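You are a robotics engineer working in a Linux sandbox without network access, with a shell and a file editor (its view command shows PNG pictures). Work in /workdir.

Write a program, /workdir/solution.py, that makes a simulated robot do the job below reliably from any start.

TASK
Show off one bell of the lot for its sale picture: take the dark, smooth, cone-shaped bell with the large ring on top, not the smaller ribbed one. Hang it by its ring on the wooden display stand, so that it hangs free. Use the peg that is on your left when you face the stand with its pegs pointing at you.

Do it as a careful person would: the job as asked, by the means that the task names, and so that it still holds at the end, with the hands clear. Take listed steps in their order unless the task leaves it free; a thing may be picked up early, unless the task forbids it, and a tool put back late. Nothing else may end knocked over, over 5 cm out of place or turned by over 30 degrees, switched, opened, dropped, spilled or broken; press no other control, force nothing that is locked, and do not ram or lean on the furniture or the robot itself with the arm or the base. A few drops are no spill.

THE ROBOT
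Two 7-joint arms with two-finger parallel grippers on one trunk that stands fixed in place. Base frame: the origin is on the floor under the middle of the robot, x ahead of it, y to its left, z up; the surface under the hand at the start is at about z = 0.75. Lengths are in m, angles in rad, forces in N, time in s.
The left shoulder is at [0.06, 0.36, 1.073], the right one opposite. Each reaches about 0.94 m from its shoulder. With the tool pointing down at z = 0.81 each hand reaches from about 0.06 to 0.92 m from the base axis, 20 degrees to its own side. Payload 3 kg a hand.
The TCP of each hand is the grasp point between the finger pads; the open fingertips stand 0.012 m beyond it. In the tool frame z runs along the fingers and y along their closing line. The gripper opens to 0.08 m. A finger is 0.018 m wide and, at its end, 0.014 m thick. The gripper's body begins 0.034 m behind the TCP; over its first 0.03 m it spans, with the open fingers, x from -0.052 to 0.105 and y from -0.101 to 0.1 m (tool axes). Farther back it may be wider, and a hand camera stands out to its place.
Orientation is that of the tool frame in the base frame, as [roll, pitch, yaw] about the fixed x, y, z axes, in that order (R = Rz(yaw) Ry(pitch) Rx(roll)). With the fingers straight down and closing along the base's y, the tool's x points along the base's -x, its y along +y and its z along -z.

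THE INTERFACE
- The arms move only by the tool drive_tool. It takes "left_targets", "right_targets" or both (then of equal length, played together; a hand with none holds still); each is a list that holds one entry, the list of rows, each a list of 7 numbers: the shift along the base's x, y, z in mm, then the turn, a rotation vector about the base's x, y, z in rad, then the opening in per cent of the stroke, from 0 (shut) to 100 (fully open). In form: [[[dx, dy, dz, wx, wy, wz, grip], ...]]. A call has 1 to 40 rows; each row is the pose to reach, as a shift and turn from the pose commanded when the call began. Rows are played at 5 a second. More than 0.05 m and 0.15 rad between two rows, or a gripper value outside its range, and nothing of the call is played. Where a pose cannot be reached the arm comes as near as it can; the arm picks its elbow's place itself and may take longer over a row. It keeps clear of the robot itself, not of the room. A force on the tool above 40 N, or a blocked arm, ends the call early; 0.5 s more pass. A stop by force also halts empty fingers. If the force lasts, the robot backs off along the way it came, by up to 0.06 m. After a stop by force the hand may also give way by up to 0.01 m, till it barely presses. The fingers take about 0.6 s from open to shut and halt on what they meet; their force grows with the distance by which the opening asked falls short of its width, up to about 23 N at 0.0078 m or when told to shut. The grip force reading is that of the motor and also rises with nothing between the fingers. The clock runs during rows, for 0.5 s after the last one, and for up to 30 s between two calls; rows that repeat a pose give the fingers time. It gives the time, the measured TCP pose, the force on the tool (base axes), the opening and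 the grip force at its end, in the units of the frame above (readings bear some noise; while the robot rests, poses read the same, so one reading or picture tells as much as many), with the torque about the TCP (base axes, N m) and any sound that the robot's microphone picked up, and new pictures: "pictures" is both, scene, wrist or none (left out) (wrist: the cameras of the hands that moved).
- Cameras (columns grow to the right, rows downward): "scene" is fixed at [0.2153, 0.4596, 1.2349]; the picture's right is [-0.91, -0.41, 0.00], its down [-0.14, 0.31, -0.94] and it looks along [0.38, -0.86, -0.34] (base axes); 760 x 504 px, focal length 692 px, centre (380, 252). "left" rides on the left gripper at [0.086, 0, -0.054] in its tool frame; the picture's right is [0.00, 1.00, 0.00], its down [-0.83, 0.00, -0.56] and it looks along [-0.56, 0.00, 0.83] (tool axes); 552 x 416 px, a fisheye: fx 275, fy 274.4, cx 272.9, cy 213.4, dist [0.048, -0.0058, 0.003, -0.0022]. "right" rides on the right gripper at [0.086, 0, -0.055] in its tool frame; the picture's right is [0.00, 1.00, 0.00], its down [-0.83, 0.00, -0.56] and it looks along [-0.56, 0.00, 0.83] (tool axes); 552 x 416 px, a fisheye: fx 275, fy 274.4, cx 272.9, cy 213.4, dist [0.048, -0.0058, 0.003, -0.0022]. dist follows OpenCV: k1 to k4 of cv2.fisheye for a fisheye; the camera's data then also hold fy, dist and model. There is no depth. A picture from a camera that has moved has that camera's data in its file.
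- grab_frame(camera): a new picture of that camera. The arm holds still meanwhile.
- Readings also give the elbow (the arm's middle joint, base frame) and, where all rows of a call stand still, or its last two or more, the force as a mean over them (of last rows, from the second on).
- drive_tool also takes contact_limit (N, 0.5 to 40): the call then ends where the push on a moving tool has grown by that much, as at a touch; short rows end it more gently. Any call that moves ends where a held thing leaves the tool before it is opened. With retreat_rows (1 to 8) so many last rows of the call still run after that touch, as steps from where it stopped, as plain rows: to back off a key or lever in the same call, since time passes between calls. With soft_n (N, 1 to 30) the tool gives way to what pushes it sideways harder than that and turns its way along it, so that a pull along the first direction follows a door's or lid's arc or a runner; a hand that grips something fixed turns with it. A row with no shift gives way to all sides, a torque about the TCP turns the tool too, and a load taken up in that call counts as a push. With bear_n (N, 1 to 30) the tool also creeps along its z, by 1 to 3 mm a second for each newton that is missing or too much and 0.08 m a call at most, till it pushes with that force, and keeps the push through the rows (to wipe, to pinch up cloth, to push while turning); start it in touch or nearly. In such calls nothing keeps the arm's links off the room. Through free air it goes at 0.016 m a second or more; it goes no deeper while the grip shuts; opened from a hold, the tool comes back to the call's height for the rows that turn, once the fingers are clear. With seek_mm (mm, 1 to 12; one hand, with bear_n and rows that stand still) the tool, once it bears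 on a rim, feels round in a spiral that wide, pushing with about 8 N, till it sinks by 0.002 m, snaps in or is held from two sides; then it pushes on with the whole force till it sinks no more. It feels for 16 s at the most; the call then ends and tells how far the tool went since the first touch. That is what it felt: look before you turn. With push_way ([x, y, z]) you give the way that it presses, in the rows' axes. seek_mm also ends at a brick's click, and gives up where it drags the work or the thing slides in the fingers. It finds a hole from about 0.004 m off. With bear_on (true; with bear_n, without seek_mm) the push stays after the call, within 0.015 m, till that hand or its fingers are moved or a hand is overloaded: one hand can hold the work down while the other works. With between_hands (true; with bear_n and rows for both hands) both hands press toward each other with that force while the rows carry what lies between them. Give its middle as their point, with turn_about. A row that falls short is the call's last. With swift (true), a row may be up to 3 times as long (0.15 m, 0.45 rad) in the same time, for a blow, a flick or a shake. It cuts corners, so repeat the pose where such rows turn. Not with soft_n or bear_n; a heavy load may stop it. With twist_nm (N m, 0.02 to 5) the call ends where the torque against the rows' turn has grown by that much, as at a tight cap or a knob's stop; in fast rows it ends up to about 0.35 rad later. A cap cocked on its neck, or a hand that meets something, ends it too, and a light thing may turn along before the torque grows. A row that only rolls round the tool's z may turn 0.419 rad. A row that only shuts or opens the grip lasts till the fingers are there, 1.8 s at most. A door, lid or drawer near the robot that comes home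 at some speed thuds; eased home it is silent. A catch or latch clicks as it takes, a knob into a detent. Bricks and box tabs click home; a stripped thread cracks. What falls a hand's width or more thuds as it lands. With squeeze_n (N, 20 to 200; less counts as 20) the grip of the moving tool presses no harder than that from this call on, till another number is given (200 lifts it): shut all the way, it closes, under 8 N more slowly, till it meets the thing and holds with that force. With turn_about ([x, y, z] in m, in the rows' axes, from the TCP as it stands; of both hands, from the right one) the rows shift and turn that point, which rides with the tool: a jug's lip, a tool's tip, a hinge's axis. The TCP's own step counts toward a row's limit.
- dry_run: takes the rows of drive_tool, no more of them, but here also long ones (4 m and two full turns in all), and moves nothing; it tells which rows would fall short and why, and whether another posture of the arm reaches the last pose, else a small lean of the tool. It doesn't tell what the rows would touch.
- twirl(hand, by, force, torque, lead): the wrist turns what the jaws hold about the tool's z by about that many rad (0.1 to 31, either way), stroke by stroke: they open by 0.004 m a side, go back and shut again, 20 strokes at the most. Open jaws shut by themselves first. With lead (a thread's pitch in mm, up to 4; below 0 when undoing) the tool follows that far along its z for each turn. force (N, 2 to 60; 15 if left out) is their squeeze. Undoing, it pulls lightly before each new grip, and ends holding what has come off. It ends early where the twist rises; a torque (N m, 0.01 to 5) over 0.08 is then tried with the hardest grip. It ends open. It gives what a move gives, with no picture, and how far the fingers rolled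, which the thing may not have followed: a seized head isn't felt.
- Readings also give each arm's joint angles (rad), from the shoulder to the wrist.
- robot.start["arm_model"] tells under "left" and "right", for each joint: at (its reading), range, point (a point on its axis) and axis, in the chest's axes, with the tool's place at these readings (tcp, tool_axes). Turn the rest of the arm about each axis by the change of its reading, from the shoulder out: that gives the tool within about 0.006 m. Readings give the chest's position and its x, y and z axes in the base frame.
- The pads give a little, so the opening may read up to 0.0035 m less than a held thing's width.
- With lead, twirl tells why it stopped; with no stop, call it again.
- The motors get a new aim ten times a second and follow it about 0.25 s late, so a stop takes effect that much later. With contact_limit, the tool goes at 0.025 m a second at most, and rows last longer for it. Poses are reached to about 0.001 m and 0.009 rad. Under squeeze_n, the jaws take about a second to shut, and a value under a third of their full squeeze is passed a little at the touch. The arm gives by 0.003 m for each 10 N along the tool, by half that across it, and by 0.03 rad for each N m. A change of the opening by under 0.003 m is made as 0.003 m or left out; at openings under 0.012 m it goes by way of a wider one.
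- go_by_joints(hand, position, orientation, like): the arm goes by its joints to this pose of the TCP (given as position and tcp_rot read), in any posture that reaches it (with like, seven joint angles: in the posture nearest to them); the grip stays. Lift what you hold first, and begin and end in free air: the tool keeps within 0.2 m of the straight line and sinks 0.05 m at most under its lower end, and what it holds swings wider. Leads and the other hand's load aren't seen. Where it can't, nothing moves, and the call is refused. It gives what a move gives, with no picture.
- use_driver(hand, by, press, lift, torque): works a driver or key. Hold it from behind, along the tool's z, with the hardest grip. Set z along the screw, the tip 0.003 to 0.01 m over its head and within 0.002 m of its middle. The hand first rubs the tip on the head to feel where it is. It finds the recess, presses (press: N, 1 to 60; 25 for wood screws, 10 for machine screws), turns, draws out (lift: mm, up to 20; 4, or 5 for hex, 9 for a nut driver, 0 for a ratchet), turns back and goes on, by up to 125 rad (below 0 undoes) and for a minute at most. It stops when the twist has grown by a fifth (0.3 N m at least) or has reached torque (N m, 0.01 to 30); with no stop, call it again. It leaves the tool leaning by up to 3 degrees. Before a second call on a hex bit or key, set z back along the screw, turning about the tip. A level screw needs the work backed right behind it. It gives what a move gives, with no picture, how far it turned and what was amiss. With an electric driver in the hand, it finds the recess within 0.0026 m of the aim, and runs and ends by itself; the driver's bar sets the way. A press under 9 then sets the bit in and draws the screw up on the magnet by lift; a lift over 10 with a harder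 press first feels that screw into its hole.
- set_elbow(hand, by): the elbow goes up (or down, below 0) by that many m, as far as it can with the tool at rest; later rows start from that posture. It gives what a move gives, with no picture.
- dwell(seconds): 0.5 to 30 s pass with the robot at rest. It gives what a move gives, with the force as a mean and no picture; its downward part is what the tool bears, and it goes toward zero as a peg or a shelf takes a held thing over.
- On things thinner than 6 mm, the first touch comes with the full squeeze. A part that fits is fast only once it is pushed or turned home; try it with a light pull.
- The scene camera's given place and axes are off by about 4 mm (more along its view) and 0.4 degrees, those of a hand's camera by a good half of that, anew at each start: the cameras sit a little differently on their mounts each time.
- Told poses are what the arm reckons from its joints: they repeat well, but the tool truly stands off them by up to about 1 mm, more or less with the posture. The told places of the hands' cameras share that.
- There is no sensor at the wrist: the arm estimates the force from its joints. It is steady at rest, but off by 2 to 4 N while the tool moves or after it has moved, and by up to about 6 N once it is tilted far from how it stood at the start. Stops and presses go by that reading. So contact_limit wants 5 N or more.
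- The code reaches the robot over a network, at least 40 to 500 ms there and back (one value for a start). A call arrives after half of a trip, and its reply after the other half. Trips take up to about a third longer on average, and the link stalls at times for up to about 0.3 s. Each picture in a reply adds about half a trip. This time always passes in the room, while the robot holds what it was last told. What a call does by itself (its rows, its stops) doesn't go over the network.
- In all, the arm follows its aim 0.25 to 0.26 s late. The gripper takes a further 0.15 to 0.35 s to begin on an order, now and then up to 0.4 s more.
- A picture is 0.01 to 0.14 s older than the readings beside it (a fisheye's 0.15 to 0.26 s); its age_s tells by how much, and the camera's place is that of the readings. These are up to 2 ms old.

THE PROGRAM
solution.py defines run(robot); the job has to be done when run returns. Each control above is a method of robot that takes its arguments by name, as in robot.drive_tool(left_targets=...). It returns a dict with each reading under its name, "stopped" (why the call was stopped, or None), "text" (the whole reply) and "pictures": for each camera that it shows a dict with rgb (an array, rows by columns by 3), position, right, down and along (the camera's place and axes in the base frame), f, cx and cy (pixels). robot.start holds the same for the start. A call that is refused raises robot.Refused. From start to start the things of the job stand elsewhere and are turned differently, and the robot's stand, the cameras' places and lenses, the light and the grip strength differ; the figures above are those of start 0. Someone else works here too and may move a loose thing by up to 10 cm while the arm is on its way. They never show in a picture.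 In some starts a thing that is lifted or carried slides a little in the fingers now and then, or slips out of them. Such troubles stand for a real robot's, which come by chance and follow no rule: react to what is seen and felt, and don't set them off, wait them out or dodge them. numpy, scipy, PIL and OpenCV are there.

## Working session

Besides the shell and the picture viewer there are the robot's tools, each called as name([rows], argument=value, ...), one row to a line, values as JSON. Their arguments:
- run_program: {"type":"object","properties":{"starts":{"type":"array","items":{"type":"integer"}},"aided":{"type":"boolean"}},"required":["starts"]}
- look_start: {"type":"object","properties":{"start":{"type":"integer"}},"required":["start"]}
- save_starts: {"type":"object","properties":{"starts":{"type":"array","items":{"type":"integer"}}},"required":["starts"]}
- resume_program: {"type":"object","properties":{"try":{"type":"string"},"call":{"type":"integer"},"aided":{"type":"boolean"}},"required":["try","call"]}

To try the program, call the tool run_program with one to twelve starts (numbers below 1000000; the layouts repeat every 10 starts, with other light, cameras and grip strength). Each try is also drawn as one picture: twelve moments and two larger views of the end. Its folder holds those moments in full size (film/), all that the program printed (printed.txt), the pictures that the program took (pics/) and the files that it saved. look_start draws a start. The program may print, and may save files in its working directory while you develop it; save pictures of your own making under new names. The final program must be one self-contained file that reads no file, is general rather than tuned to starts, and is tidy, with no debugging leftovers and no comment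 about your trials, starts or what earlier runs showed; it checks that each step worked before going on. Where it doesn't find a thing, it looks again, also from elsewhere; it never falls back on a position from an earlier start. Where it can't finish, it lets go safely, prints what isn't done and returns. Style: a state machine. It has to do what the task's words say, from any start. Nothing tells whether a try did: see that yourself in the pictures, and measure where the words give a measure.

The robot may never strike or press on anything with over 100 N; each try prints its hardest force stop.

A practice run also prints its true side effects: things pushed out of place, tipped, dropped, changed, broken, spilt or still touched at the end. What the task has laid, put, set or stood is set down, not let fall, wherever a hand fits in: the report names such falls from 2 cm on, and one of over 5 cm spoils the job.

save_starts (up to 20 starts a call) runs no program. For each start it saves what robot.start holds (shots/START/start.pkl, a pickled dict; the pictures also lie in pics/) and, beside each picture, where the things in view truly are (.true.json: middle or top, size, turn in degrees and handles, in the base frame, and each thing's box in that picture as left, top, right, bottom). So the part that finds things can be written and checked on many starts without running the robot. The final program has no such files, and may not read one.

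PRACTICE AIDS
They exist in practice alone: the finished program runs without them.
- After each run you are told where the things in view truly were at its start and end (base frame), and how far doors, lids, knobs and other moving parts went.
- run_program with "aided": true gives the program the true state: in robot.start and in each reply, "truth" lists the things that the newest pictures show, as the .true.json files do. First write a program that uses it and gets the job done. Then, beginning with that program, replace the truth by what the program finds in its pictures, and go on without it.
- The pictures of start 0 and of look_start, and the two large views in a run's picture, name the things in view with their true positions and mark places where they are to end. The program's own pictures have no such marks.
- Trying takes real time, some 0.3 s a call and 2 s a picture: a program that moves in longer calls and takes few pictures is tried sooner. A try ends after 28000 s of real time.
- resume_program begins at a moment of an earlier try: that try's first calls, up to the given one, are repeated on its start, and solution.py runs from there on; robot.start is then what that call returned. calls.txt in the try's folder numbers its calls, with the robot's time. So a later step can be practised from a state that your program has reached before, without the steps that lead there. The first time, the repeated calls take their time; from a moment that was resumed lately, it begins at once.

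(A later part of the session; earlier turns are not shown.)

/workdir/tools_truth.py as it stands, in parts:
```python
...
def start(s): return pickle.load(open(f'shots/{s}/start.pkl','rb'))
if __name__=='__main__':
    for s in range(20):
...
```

View /tmp/m_scene.png

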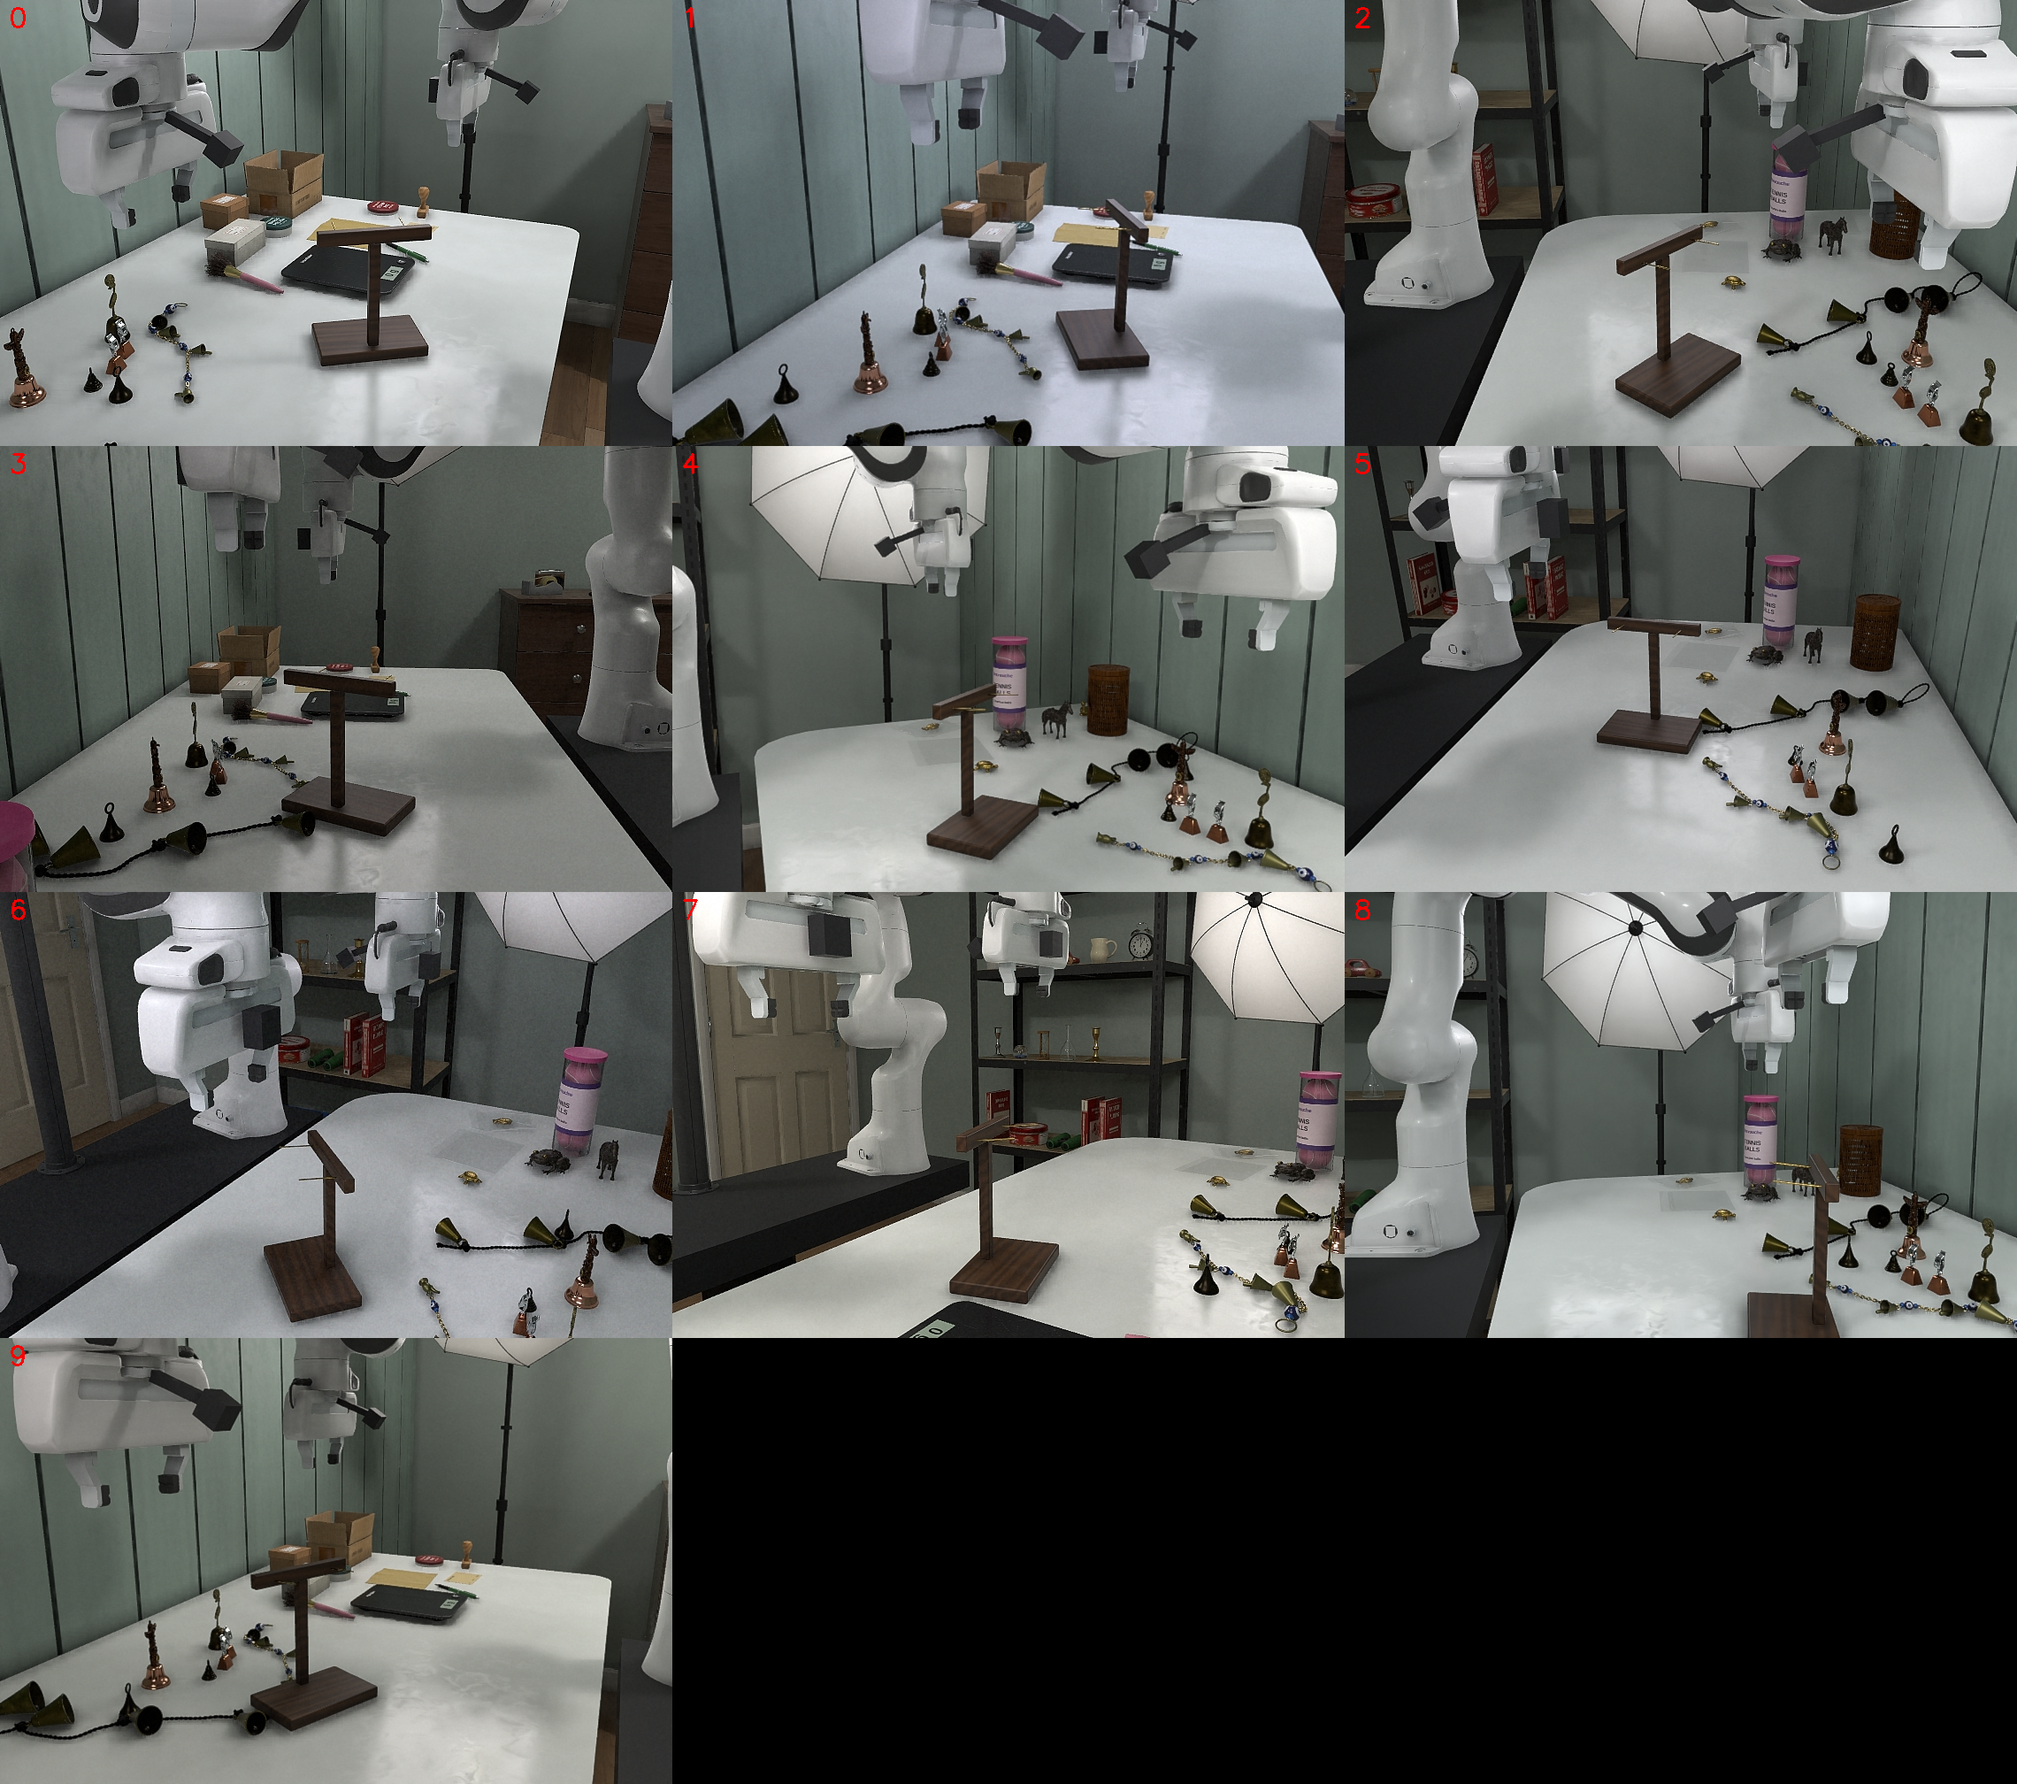

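View /tmp/m_left.png

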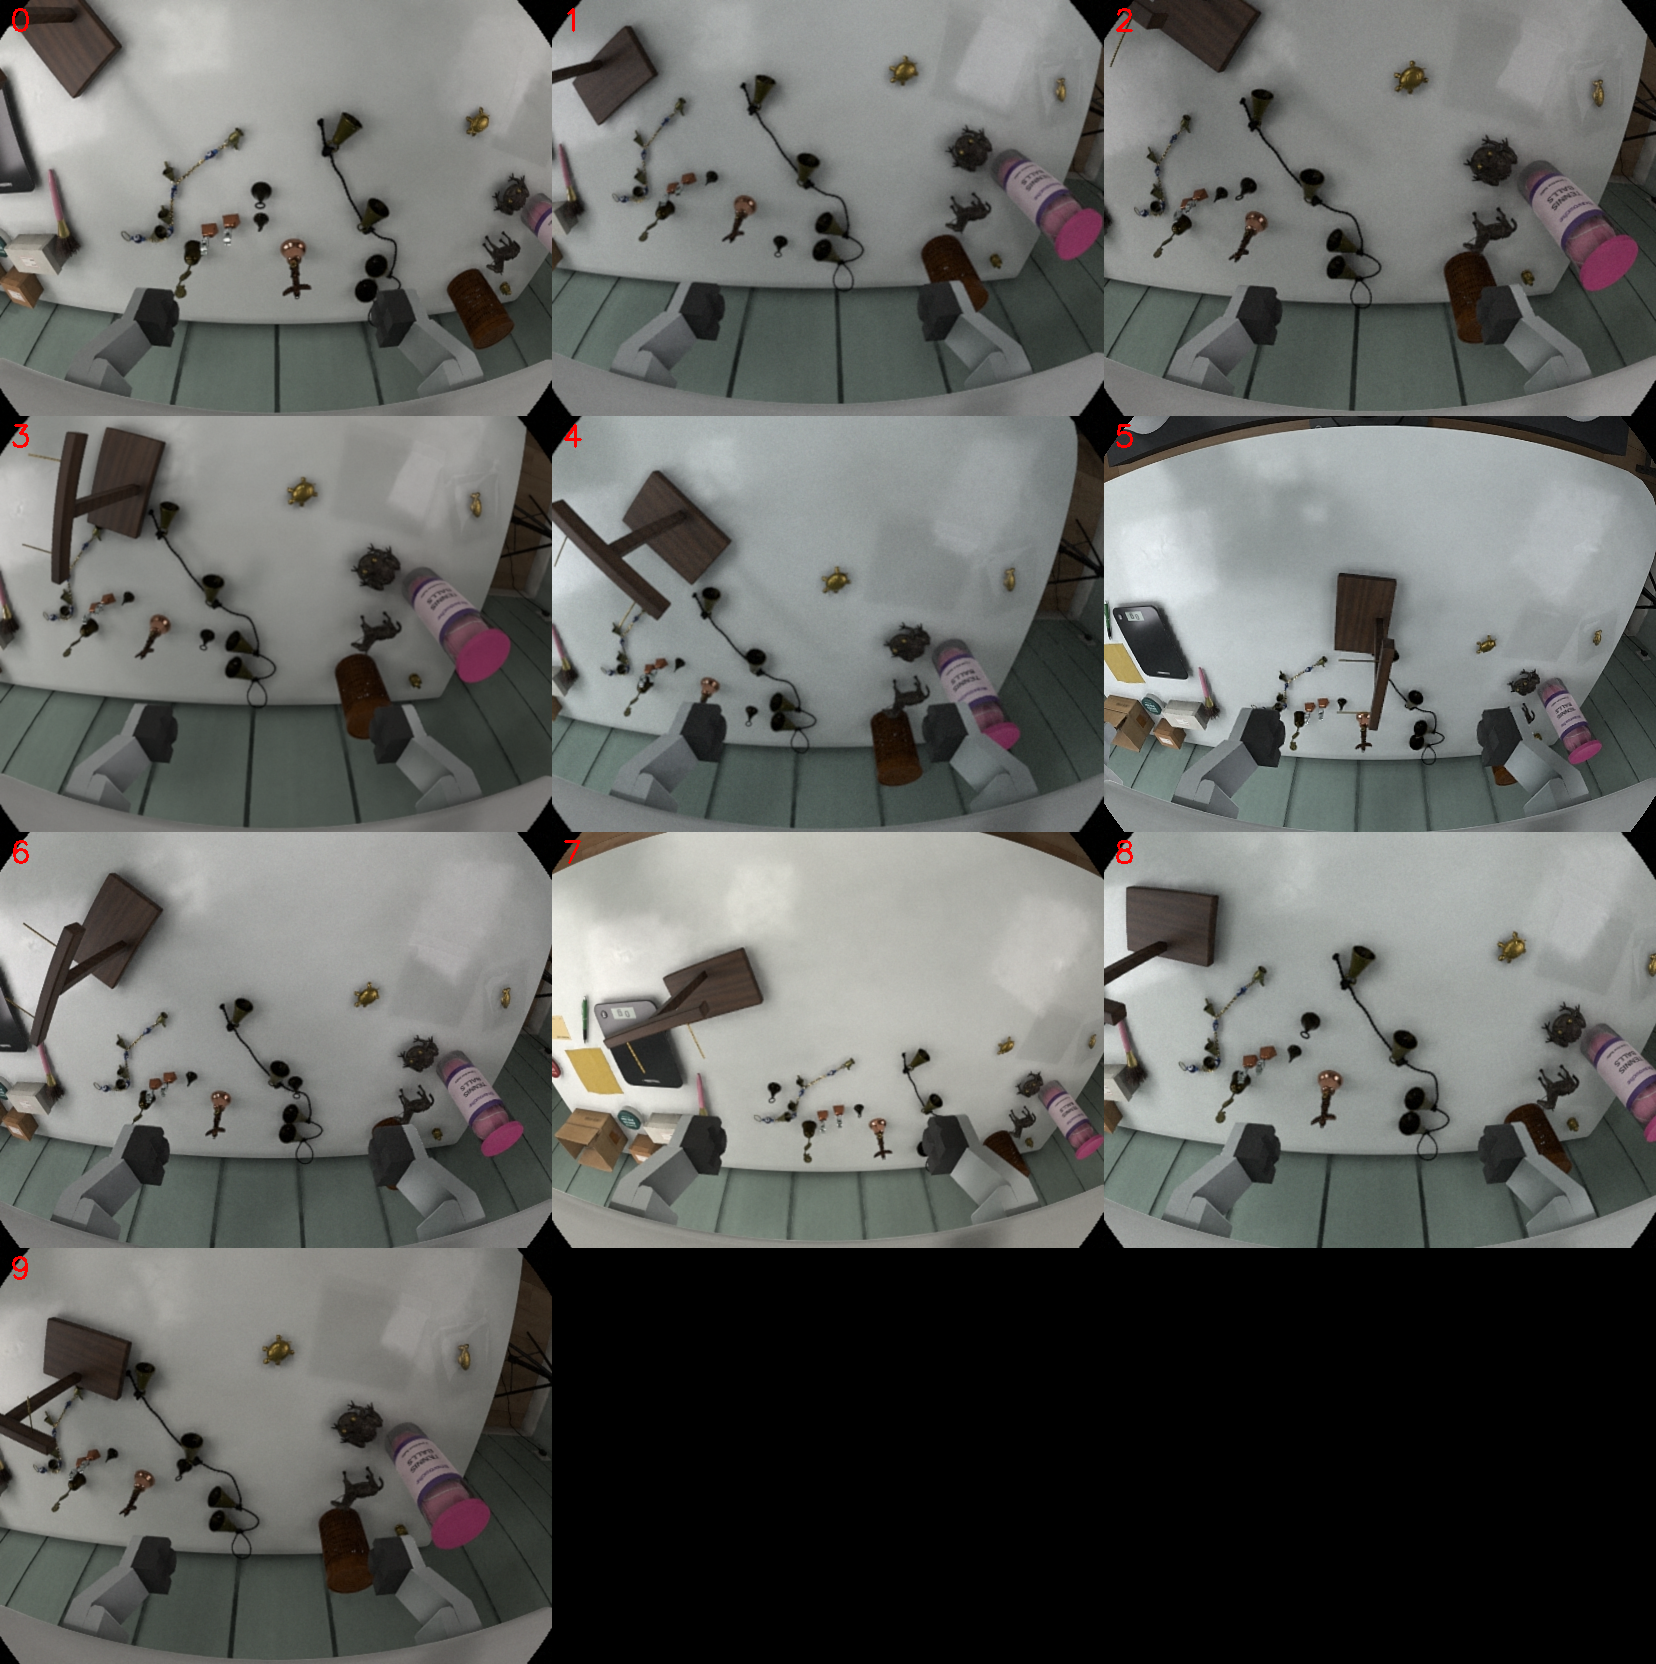

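View /tmp/m_right.png

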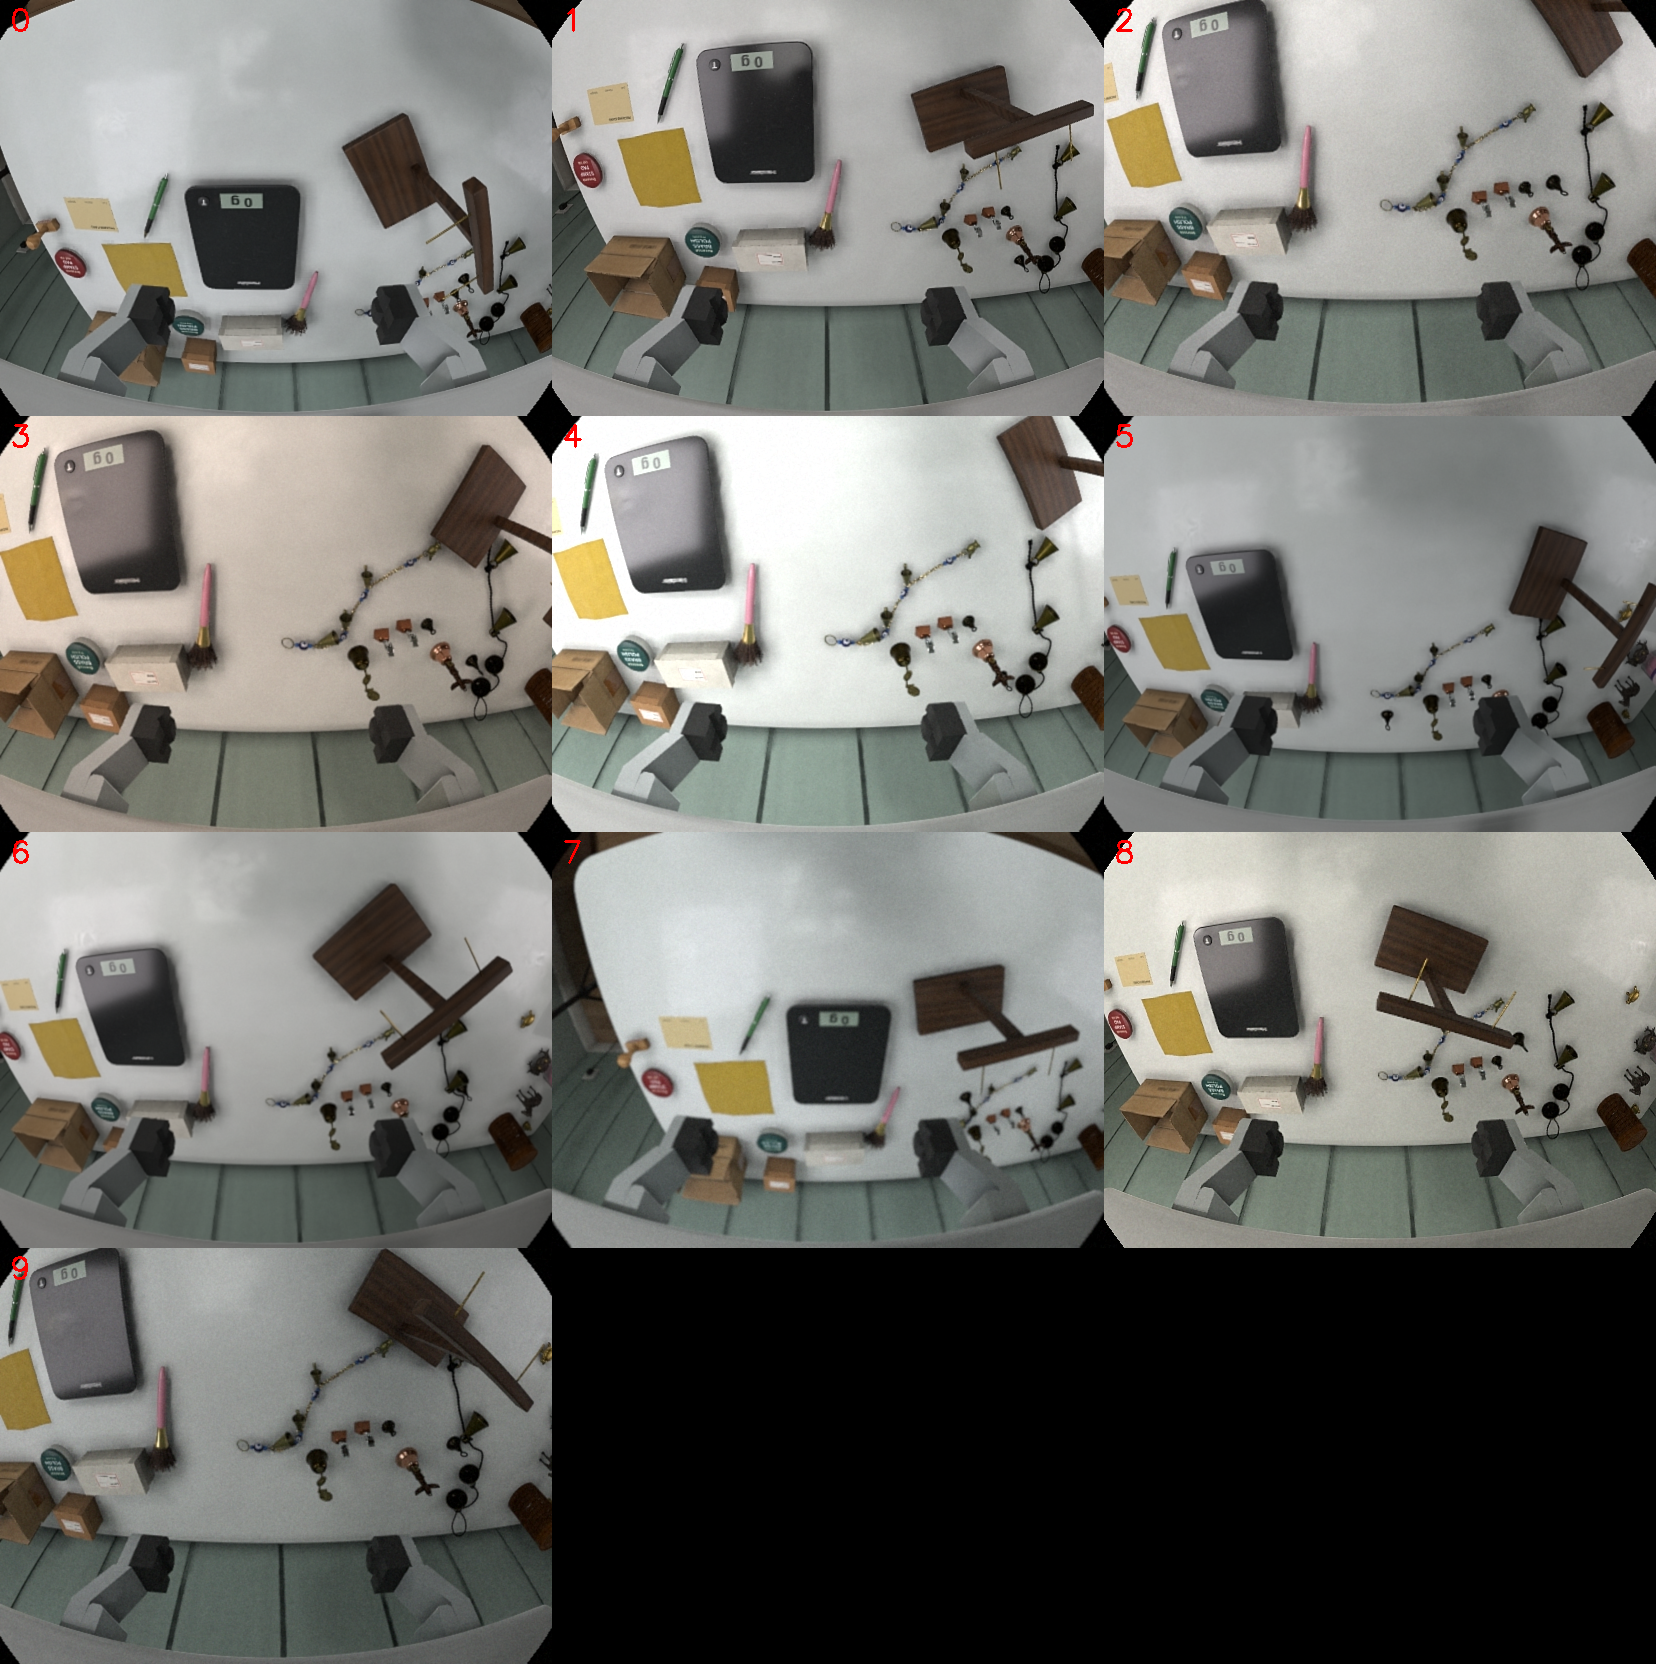

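```bash
cd /workdir; python3 -c "
import cv2,numpy as np,json
tiles=[]
for s in range(20):
    T={t['name']:t for t in json.load(open(f'shots/{s}/pics/000_scene.true.json'))['things']}
    im=cv2.imread(f'shots/{s}/pics/000_scene.png')
    if 'ring top bell' in T and 'box' in T['ring top bell']:
        b=T['ring top bell']['box']; cx=(b[0]+b[2])//2; cy=(b[1]+b[3])//2
        p=cv2.copyMakeBorder(im,50,50,50,50,0)[cy+10:cy+90,cx+10:cx+90]
        p=cv2.resize(p,(320,320),interpolation=cv2.INTER_CUBIC)
        p=(255*(p/255.)**0.7).astype(np.uint8)
    else: p=np.zeros((320,320,3),np.uint8)
    cv2.putText(p,str(s),(10,30),0,1,(0,0,255),2)
    tiles.append(p)
cv2.imwrite('/tmp/a.png',np.vstack([np.hstack(tiles[i*5:i*5+5]) for i in range(4)]))
"
```

```text
(no output)
```

View /tmp/a.png

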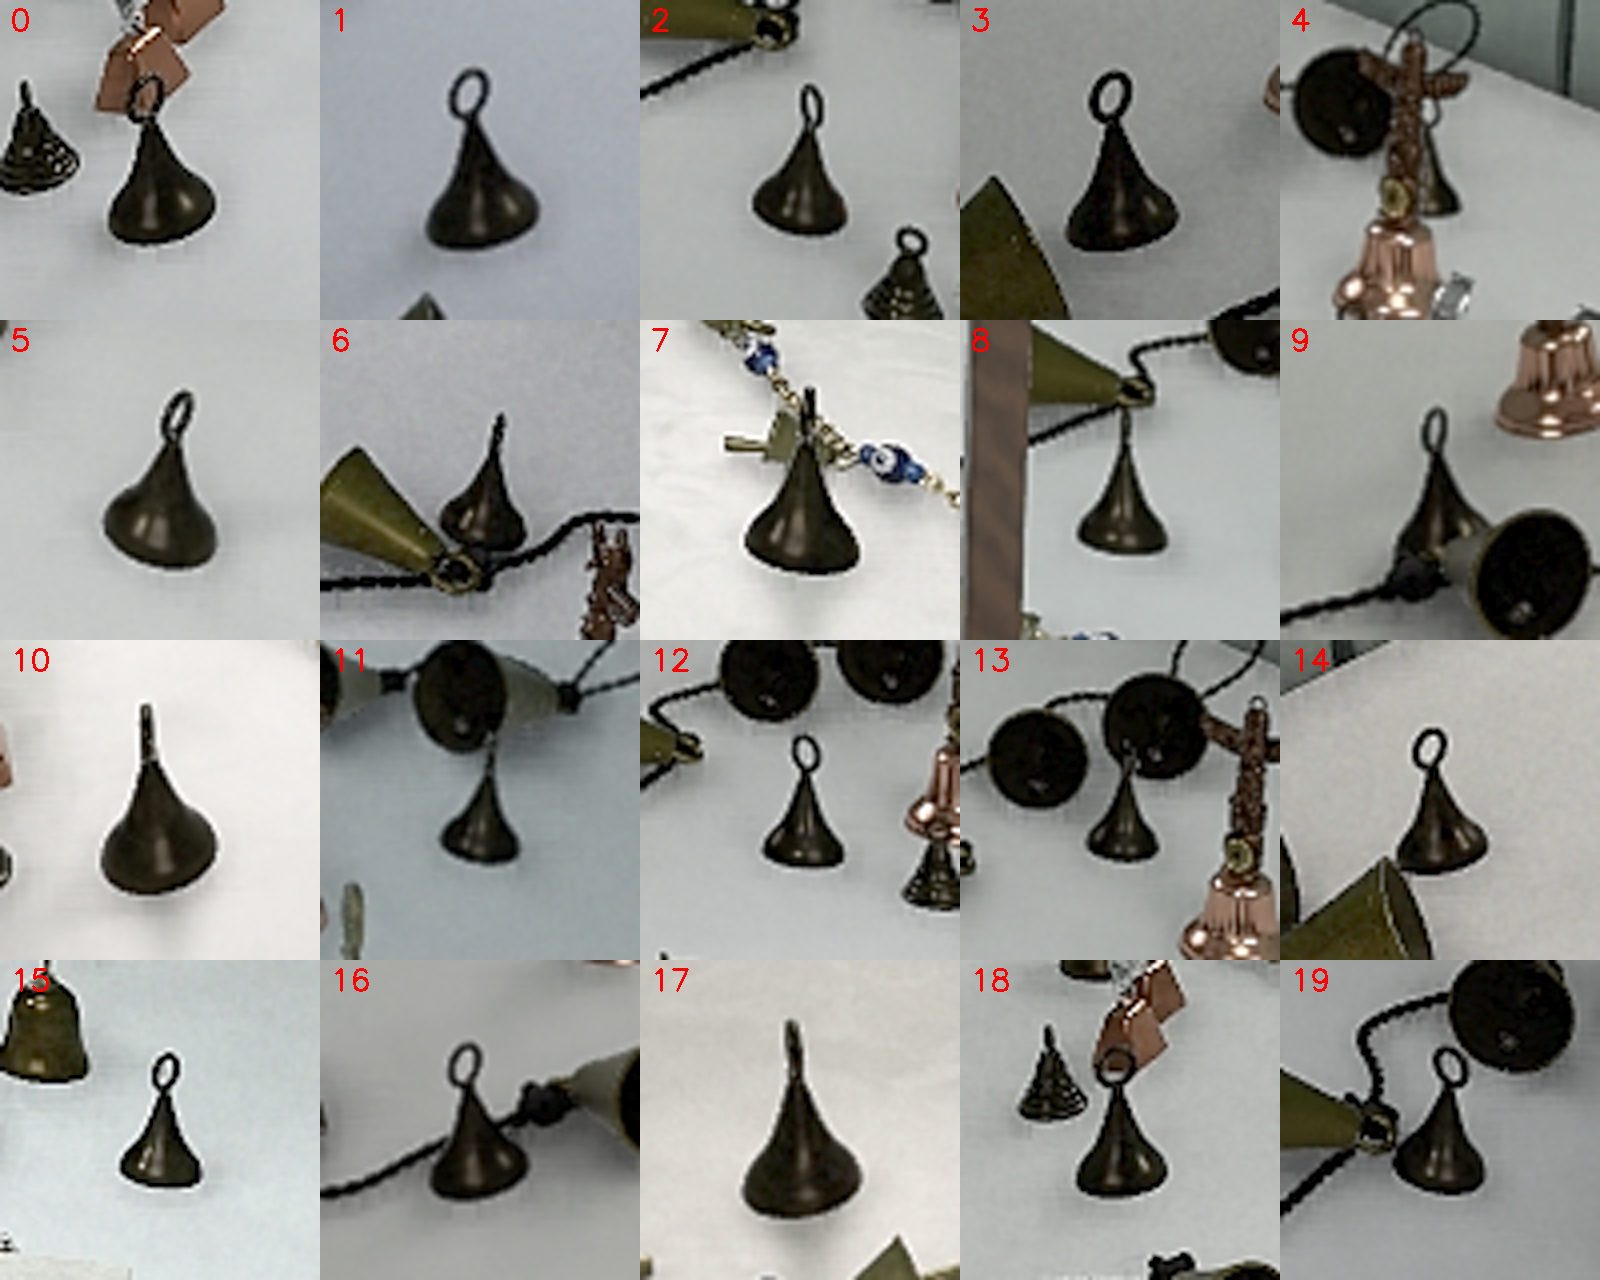

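```bash
mkdir -p /workdir/dev; cd /workdir; cat > dev/base.py <<'EOF'
import numpy as np, cv2, math, time, pickle
from scipy.spatial.transform import Rotation as Rot

def Rz(a): return Rot.from_euler('z',a).as_matrix()
def Ry(a): return Rot.from_euler('y',a).as_matrix()
def Rx(a): return Rot.from_euler('x',a).as_matrix()
DOWN=np.diag([-1.,1,-1])
CAM_T=np.array([0.086,0,-0.054])
class Bot:
    def __init__(s,robot):
        s.r=robot; s.last=dict(robot.start); s.grip={'left':100,'right':100}
    def upd(s,rep):
        s.last.update(rep); return rep
    def pose(s,h):
        return np.array(s.last[h+'_position']),Rot.from_euler('xyz',s.last[h+'_tcp_rot']).as_matrix()
    def move(s,h,p,R=None,grip=None,step=0.04,ang=0.13,hold=1,rv=None,**kw):
        p0,R0=s.pose(h)
        if R is None: R=R0
        if grip is not None: s.grip[h]=grip
        d=np.array(p)-p0; w=Rot.from_matrix(R@R0.T).as_rotvec() if rv is None else rv
        n=max(1,int(math.ceil(max(np.linalg.norm(d)/step,np.linalg.norm(w)/ang))))
        if n+hold>40:
            s.move(h,p0+d/2,Rot.from_rotvec(w/2).as_matrix()@R0,step=step,ang=ang,hold=0)
            return s.move(h,p,R,step=step,ang=ang,hold=hold,**kw)
        rows=[[*(d*1000*min(1,k/n)),*(w*min(1,k/n)),s.grip[h]] for k in range(1,n+1+hold)]
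        rows=[[float(x) for x in r] for r in rows]
        rep=s.upd(s.r.drive_tool(**{h+'_targets':[rows]},**kw))
        p1,R1=s.pose(h)
        print('move',h,np.round(p,4),'err',np.round((p1-p)*1000,1),round(np.linalg.norm(Rot.from_matrix(R1@R.T).as_rotvec()),3),rep['stopped'],'q',np.round(rep[h+'_joint angles'],2),'w',rep[h+'_grip_width'],rep[h+'_grip_force'],'F',rep[h+'_force'])
        return rep
    def shot(s,c):
        rep=s.r.grab_frame(camera=c); return rep
def tr(robot,name):
    for t in robot.start['truth']:
        if t['name']==name: return t
EOF
cat dev/base.py > solution.py; cat >> solution.py <<'EOF'
def run(robot):
    b=Bot(robot)
    print(type(robot.start['truth']), [t['name'] for t in robot.start['truth']])
    print([m for m in dir(robot) if not m.startswith('_')])
    bell=tr(robot,'ring top bell'); st=tr(robot,'display stand')
    c=np.array(bell['centre']); c[2]=0.79
    h='left'
    b.move('right',[0.40,-0.42,1.12],DOWN)
    b.move(h,[c[0],c[1],1.05],DOWN)
    r=b.shot(h); print(r['text']); print(r.keys())
    for z in [0.93,0.87,0.83]:
        b.move(h,[c[0],c[1],z],DOWN); b.shot(h)
    b.move(h,[c[0]-0.03,c[1],0.83],DOWN); b.shot(h)
    b.move(h,[c[0],c[1],0.83],Rz(-0.6)@DOWN); b.shot(h)
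    b.move(h,[c[0],c[1],0.80],Rz(-0.58)@DOWN,grip=50); b.shot(h); b.shot('scene')
    b.move(h,[c[0],c[1],0.794],Rz(-0.58)@DOWN,grip=35); b.shot(h)
    r=b.move(h,[c[0],c[1],0.794],Rz(-0.58)@DOWN,grip=0,hold=6,squeeze_n=20); b.shot(h); b.shot('scene')
    print(r['text'])
    b.move(h,[c[0],c[1],0.86],Rz(-0.58)@DOWN,step=0.02); b.shot(h); b.shot('scene')
    b.move(h,[c[0],c[1],0.7945],Rz(-0.58)@DOWN,step=0.01); b.shot(h)
    b.move(h,[c[0],c[1],0.7945],Rz(-0.58)@DOWN,grip=50,hold=4); b.shot(h)
    b.move(h,[c[0],c[1],1.05],Rz(-0.58)@DOWN,grip=100); b.shot(h)
    s=np.array(st['centre']); yaw=math.radians(st['yaw'])
    u=np.array([math.cos(yaw),math.sin(yaw),0]); v=np.array([-u[1],u[0],0])
    # tool x = -v  (camera in front of the pegs)
    a=yaw+math.pi/2
    for (du,dv,z,da) in [(0,0,1.08,0),(0,-0.04,1.0,0),(-0.05,-0.04,0.98,0),(-0.05,-0.06,0.945,0),(-0.05,0,0.99,-1.0),(-0.05,0,0.99,-1.57),(-0.05,0,0.99,-2.4),(-0.05,-0.03,0.99,-3.0)]:
        p=s+du*u+dv*v; p[2]=z
        b.move(h,p,Rz(a+da)@DOWN); b.shot(h)
    b.shot('scene'); b.shot('right')
EOF
```

```text
(no output)
```

run_program(starts=[8], aided=true)

```text
start 8: the program ran to its end; ended at 45 s after 48 calls; force stops 0; side effects: none; picture: runs/002_start8/film.png
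truly, at the start (base frame, m): ring top bell middle [0.701, 0.081, 0.774], turned -123.0 degrees; left peg of the display stand top [0.545, -0.069, 0.939], turned -107.0 degrees; tiny string bell middle [0.613, 0.154, 0.761], turned to 0.1 degrees (shut 0.0, open 360.0); small string bell middle [0.74, 0.215, 0.764], turned to -3.0 degrees (shut 0.0, open 360.0); tiny chain bell middle [0.625, 0.017, 0.756], turned to 0.0 degrees (shut 0.0, open 360.0); brass turtle middle [0.583, 0.361, 0.757], turned -50.0 degrees; display stand middle [0.532, -0.117, 0.849], turned -107.0 degrees; totem pole bell middle [0.817, 0.099, 0.802], turned -69.0 degrees; mini cow bell clip jaw middle [0.754, 0.001, 0.793], turned to -0.0 degrees (shut 0.0, open 32.0); ribbed bell middle [0.755, 0.047, 0.766], turned -42.0 degrees; mini cow bell clip middle [0.759, 0.002, 0.787], turned to -0.6 degrees (shut -55.0, open 55.0); mini cow bell middle [0.757, 0.001, 0.762], turned -81.0 degrees; mini cow bell clip jaw middle [0.772, -0.036, 0.793], turned to -0.0 degrees (shut 0.0, open 32.0); mini cow bell clip middle [0.777, -0.035, 0.787], turned to -0.6 degrees (shut -55.0, open 55.0); medium string bell clapper middle [0.845, 0.247, 0.756], turned to 0.0 degrees (shut -29.0, open 29.0); medium string bell middle [0.856, 0.258, 0.765], turned to -0.1 degrees (shut 0.0, open 360.0)
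truly, at the end (base frame, m): ring top bell middle [0.682, 0.033, 0.774], turned -121.0 degrees; left peg of the display stand top [0.545, -0.069, 0.939], turned -107.0 degrees; display stand middle [0.532, -0.117, 0.849], turned -107.0 degrees; tiny chain bell middle [0.625, 0.017, 0.756], turned to 0.0 degrees (shut 0.0, open 360.0); small chain bell clapper middle [0.663, -0.084, 0.753], turned to 0.0 degrees (shut -26.0, open 26.0); small chain bell middle [0.676, -0.081, 0.756], turned to -0.2 degrees (shut 0.0, open 360.0); mini cow bell clip jaw middle [0.754, 0.001, 0.793], turned to -0.0 degrees (shut 0.0, open 32.0); mini cow bell clip middle [0.759, 0.002, 0.787], turned to -0.6 degrees (shut -55.0, open 55.0); mini cow bell clip jaw middle [0.772, -0.036, 0.793], turned to -0.0 degrees (shut 0.0, open 32.0); medium chain bell clapper middle [0.736, -0.105, 0.754], turned to 0.0 degrees (shut -25.0, open 25.0); tiny string bell middle [0.613, 0.154, 0.761], turned to 0.1 degrees (shut 0.0, open 360.0); mini cow bell clip middle [0.777, -0.035, 0.787], turned to -0.6 degrees (shut -55.0, open 55.0); medium chain bell middle [0.75, -0.103, 0.757], turned to -1.3 degrees (shut 0.0, open 360.0); mini cow bell middle [0.757, 0.001, 0.762], turned -81.0 degrees; mini cow bell middle [0.775, -0.035, 0.762], turned -83.0 degrees; ribbed bell middle [0.755, 0.047, 0.766], turned -42.0 degrees
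truly, parts that move: tiny string bell turns from 0 (shut) to 360 (open) degrees: 0.1 at the start, 0.1 to 0.1 on the way, 0.1 at the end; small string bell turns from 0 (shut) to 360 (open) degrees: -3 at the start, -3 to -3 on the way, -3 at the end; tiny chain bell turns from 0 (shut) to 360 (open) degrees: 0 at the start, 0 to 0 on the way, 0 at the end; mini cow bell clip jaw turns from 0 (shut) to 32 (open) degrees: -0 at the start, -0 to -0 on the way, -0 at the end; mini cow bell clip turns from -55 (shut) to 55 (open) degrees: -0.6 at the start, -0.6 to -0.6 on the way, -0.6 at the end; mini cow bell clip jaw turns from 0 (shut) to 32 (open) degrees: -0 at the start, -0 to -0 on the way, -0 at the end; mini cow bell clip turns from -55 (shut) to 55 (open) degrees: -0.6 at the start, -0.6 to -0.6 on the way, -0.6 at the end; medium string bell clapper turns from -29 (shut) to 29 (open) degrees: 0 at the start, 0 to 0 on the way, 0 at the end
.2, -0.7]
left_mean force: [-1.14, 0.29, -0.76]
left_wrist_torque: [0.01, -0.01, -0.04]
left_grip_width: 0.0002
left_grip_force: 0.1
left_joint angles: [0.244, 0.843, 0.199, 1.555, -0.22, 0.764, -0.044]
left_elbow: [0.3369, 0.2741, 1.2229]
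right_position: [0.3998, -0.4198, 1.1194]
right_tcp_rot: [-3.141, -0.002, -3.142]
right_force: [-2.1, -2.0, -1.7]
right_mean force: [-2.08, -2.08, -1.69]
right_wrist_torque: [0.27, -0.19, -0.07]
right_grip_width: 0.0799
right_grip_force: 0.0
right_joint angles: [0.005, -0.682, -0.152, 2.571, -0.099, 1.251, -0.08]
right_elbow: [-0.076, -0.3729, 1.3699]
left joints allow a turn about the tool's z of: [4.014, -2.618]
chest position: [0.0001, 0.0, 1.073]
chest axes: [[1.0, 0.0, 0.0], [0.0, 1.0, 0.0], [0.0, 0.0, 1.0]]
move left [0.701 0.081 0.86 ] err [-0.5  0.4 -0.1] 0.005 None q [ 0.22  0.72  0.22  1.59 -0.19  0.85 -0.06] w 0.0002 0.0 F [-0.8, 0.0, -0.6]
move left [0.701  0.081  0.7945] err [-0.1  0.6  0. ] 0.005 None q [ 0.24  0.84  0.2   1.56 -0.21  0.76 -0.05] w 0.0002 0.1 F [-0.5, 0.0, -0.7]
move left [0.701  0.081  0.7945] err [ 0.5 -0.7  0. ] 0.004 None q [ 0.25  0.84  0.2   1.56 -0.22  0.76 -0.04] w 0.0401 0.1 F [0.2, -0.7, -0.1]
move left [0.701 0.081 1.05 ] err [-0.4  0.   0. ] 0.003 None q [ 0.22  0.5   0.25  1.43 -0.13  1.23 -0.1 ] w 0.0799 0.0 F [0.4, 0.0, -0.6]
move left [ 0.532 -0.117  1.08 ] err [ 0.1  0.3 -0.1] 0.003 None q [ 0.52  0.39  0.33  1.53 -0.13  1.23  0.57] w 0.0799 0.0 F [-0.1, 0.3, -0.2]
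move left [ 0.4937 -0.1053  1.    ] err [-0.1  0.4  0.1] 0.002 None q [ 0.52  0.35  0.33  1.81 -0.13  1.01  0.61] w 0.0799 0.1 F [-0.9, 0.9, 0.2]
move left [ 0.5084 -0.0575  0.98  ] err [-0.3 -0.6  0.3] 0.001 None q [ 0.46  0.3   0.31  1.93 -0.11  0.93  0.53] w 0.0799 0.1 F [-0.5, -1.2, 0.5]
move left [ 0.4892 -0.0516  0.945 ] err [ 0.2  0.4 -0.5] 0.002 None q [ 0.47  0.3   0.31  2.03 -0.12  0.83  0.55] w 0.0799 0.0 F [-1.1, 0.8, 1.0]
move left [ 0.5466 -0.0692  0.99  ] err [-0.1 -0.4  0.1] 0.007 None q [ 0.34  0.42  0.43  1.76 -0.2   1.02 -0.45] w 0.0799 0.0 F [-1.5, -0.3, 0.6]
move left [ 0.5466 -0.0692  0.99  ] err [ 0.6  0.1 -0.3] 0.003 None q [ 0.27  0.43  0.52  1.76 -0.24  1.01 -0.99] w 0.0799 0.2 F [-0.3, -0.5, -1.3]
move left [ 0.5466 -0.0692  0.99  ] err [-0.3  0.1  0.6] 0.003 None q [ 0.13  0.47  0.68  1.75 -0.33  1.04 -1.77] w 0.0799 0.0 F [-1.8, 0.1, -0.4]
move left [ 0.5179 -0.0604  0.99  ] err [-0.2  0.   0. ] 0.003 None q [ 0.02  0.41  0.8   1.88 -0.35  1.   -2.32] w 0.0799 0.1 F [-0.2, 0.2, -0.8]
```

```bash
cd /workdir; ls runs/002_start8 runs/002_start8/pics | tr '\n' ' '; head -40 runs/002_start8/printed.txt | cut -c1-250; cat > dev/mont.py <<'EOF'
import sys,cv2,numpy as np,os
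def mont(files,out,cols=3,scale=1.0,gamma=0.8,crop=None):
    ims=[]
    for f in files:
        i=cv2.imread(f) if isinstance(f,str) else f
        if crop: i=i[crop[1]:crop[3],crop[0]:crop[2]]
        i=(255*(i/255.)**gamma).astype(np.uint8)
        i=cv2.resize(i,None,fx=scale,fy=scale,interpolation=cv2.INTER_CUBIC if scale>1 else cv2.INTER_AREA)
        if isinstance(f,str): cv2.putText(i,os.path.basename(f)[:-4],(5,18),0,0.55,(0,0,255),1)
        ims.append(i)
    H=max(i.shape[0] for i in ims); W=max(i.shape[1] for i in ims)
    ims=[cv2.copyMakeBorder(i,0,H-i.shape[0],0,W-i.shape[1],0) for i in ims]
    while len(ims)%cols: ims.append(np.zeros_like(ims[0]))
    cv2.imwrite(out,np.vstack([np.hstack(ims[k:k+cols]) for k in range(0,len(ims),cols)]))
if __name__=='__main__':
    mont(sys.argv[3:],'/tmp/a.png',int(sys.argv[1]),float(sys.argv[2]))
EOF
python3 dev/mont.py 3 1 $(ls runs/002_start8/pics/*left.png | head -9)
```

```text
runs/002_start8: calls.txt film film.png pics printed.txt solution.py  runs/002_start8/pics: 000_left.json 000_left.png 000_right.json 000_right.png 000_scene.json 000_scene.png 003_left.json 003_left.png 006_left.json 006_left.png 008_left.json 008_left.png 010_left.json 010_left.png 012_left.json 012_left.png 015_left.json 015_left.png 017_left.json 017_left.png 018_scene.json 018_scene.png 020_left.json 020_left.png 022_left.json 022_left.png 023_scene.json 023_scene.png 025_left.json 025_left.png 026_scene.json 026_scene.png 028_left.json 028_left.png 030_left.json 030_left.png 033_left.json 033_left.png 035_left.json 035_left.png 037_left.json 037_left.png 040_left.json 040_left.png 042_left.json 042_left.png 044_left.json 044_left.png 047_left.json 047_left.png 049_left.json 049_left.png 051_left.json 051_left.png 052_scene.json 052_scene.png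 053_right.json 053_right.png <class 'list'> ['ring top bell', 'left peg of the display stand', 'tiny string bell', 'small string bell', 'tiny chain bell', 'brass turtle', 'display stand', 'totem pole bell', 'mini cow bell clip jaw', 'ribbed bell', 'mini cow bell clip', 'mini cow
['Refused', 'start']
move right [ 0.4  -0.42  1.12] err [-0.6 -0.2 -0.5] 0.002 None q [ 0.   -0.68 -0.15  2.57 -0.1   1.25 -0.08] w 0.0799 0.0 F [-1.0, -1.3, -1.1]
move left [0.701 0.081 1.05 ] err [0.3 0.5 0.2] 0.001 None q [ 0.3   0.5   0.14  1.43 -0.07  1.22  0.45] w 0.0799 0.0 F [-0.9, -1.4, 0.9]
taken
dict_keys(['stopped', 'text', 'taken', 'truth', 'pictures'])
move left [0.701 0.081 0.93 ] err [-0.2 -0.3 -0.3] 0.001 None q [ 0.31  0.61  0.13  1.57 -0.09  0.97  0.46] w 0.0799 0.0 F [0.6, 0.7, -0.2]
move left [0.701 0.081 0.87 ] err [ 0.3 -0.2 -0.4] 0.001 None q [ 0.31  0.7   0.12  1.58 -0.1   0.87  0.47] w 0.0799 0.1 F [-0.1, 0.0, -0.4]
move left [0.701 0.081 0.83 ] err [-0.5  0.3  0.4] 0.001 None q [ 0.32  0.76  0.11  1.58 -0.1   0.8   0.47] w 0.0799 0.0 F [1.3, 0.3, -0.2]
move left [0.671 0.081 0.83 ] err [ 0.  -0.1  0. ] 0.002 None q [ 0.33  0.69  0.11  1.72 -0.11  0.74  0.49] w 0.0799 0.0 F [0.0, 0.9, 0.1]
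move left [0.701 0.081 0.83 ] err [-0.1  0.3  0.2] 0.004 None q [ 0.23  0.78  0.22  1.57 -0.21  0.82 -0.07] w 0.0799 0.1 F [-0.2, 0.5, -1.0]
move left [0.701 0.081 0.8  ] err [ 0.1  0.4 -0.1] 0.005 None q [ 0.23  0.83  0.21  1.56 -0.21  0.77 -0.05] w 0.04 0.1 F [-0.5, 0.8, 0.7]
move left [0.701 0.081 0.794] err [ 0.3 -0.6  0.1] 0.004 None q [ 0.24  0.84  0.2   1.56 -0.22  0.76 -0.04] w 0.0281 0.1 F [-1.3, 0.0, -0.9]
move left [0.701 0.081 0.794] err [ 0.3 -0.5  0.2] 0.004 None q [ 0.24  0.84  0.2   1.56 -0.22  0.76 -0.04] w 0.0002 0.1 F [-1.1, 0.2, -0.7]
time_s: 17.7
left_position: [0.7013, 0.0805, 0.7942]
left_tcp_rot: [3.138, -0.002, 2.562]
left_force: [-1.1, 0.2, -0.7]
left_mean force: [-1.14, 0.29, -0.76]
left_wrist_torque: [0.01, -0.01, -0.04]
left_grip_width: 0.0002
left_grip_force: 0.1
left_joint angles: [0.244, 0.843, 0.199, 1.555, -0.22, 0.764, -0.044]
left_elbow: [0.3369, 0.2741, 1.2229]
right_position: [0.3998, -0.4198, 1.1194]
right_tcp_rot: [-3.141, -0.002, -3.142]
right_force: [-2.1, -2.0, -1.7]
right_mean force: [-2.08, -2.08, -1.69]
right_wrist_torque: [0.27, -0.19, -0.07]
right_grip_width: 0.0799
right_grip_force: 0.0
right_joint angles: [0.005, -0.682, -0.152, 2.571, -0.099, 1.251, -0.08]
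right_elbow: [-0.076, -0.3729, 1.3699]
left joints allow a turn about the tool's z of: [4.014, -2.618]
chest position: [0.0001, 0.0, 1.073]
chest axes: [[1.0, 0.0, 0.0], [0.0, 1.0, 0.0], [0.0, 0.0, 1.0]]
move left [0.701 0.081 0.86 ] err [-0.5  0.4 -0.1] 0.005 None q [ 0.22  0.72  0.22  1.59 -0.19  0.85 -0.06] w 0.0002 0.0 F [-0.8, 0.0, -0.6]
move left [0.701  0.081  0.7945] err [-0.1  0.6  0. ] 0.005 None q [ 0.24  0.84  0.2   1.56 -0.21  0.76 -0.05] w 0.0002 0.1 F [-0.5, 0.0, -0.7]
move left [0.701  0.081  0.7945] err [ 0.5 -0.7  0. ] 0.004 None q [ 0.25  0.84  0.2   1.56 -0.22  0.76 -0.04] w 0.0401 0.1 F [0.2, -0.7, -0.1]
move left [0.701 0.081 1.05 ] err [-0.4  0.   0. ] 0.003 None q [ 0.22  0.5   0.25  1.43 -0.13  1.23 -0.1 ] w 0.0799 0.0 F [0.4, 0.0, -0.6]
```

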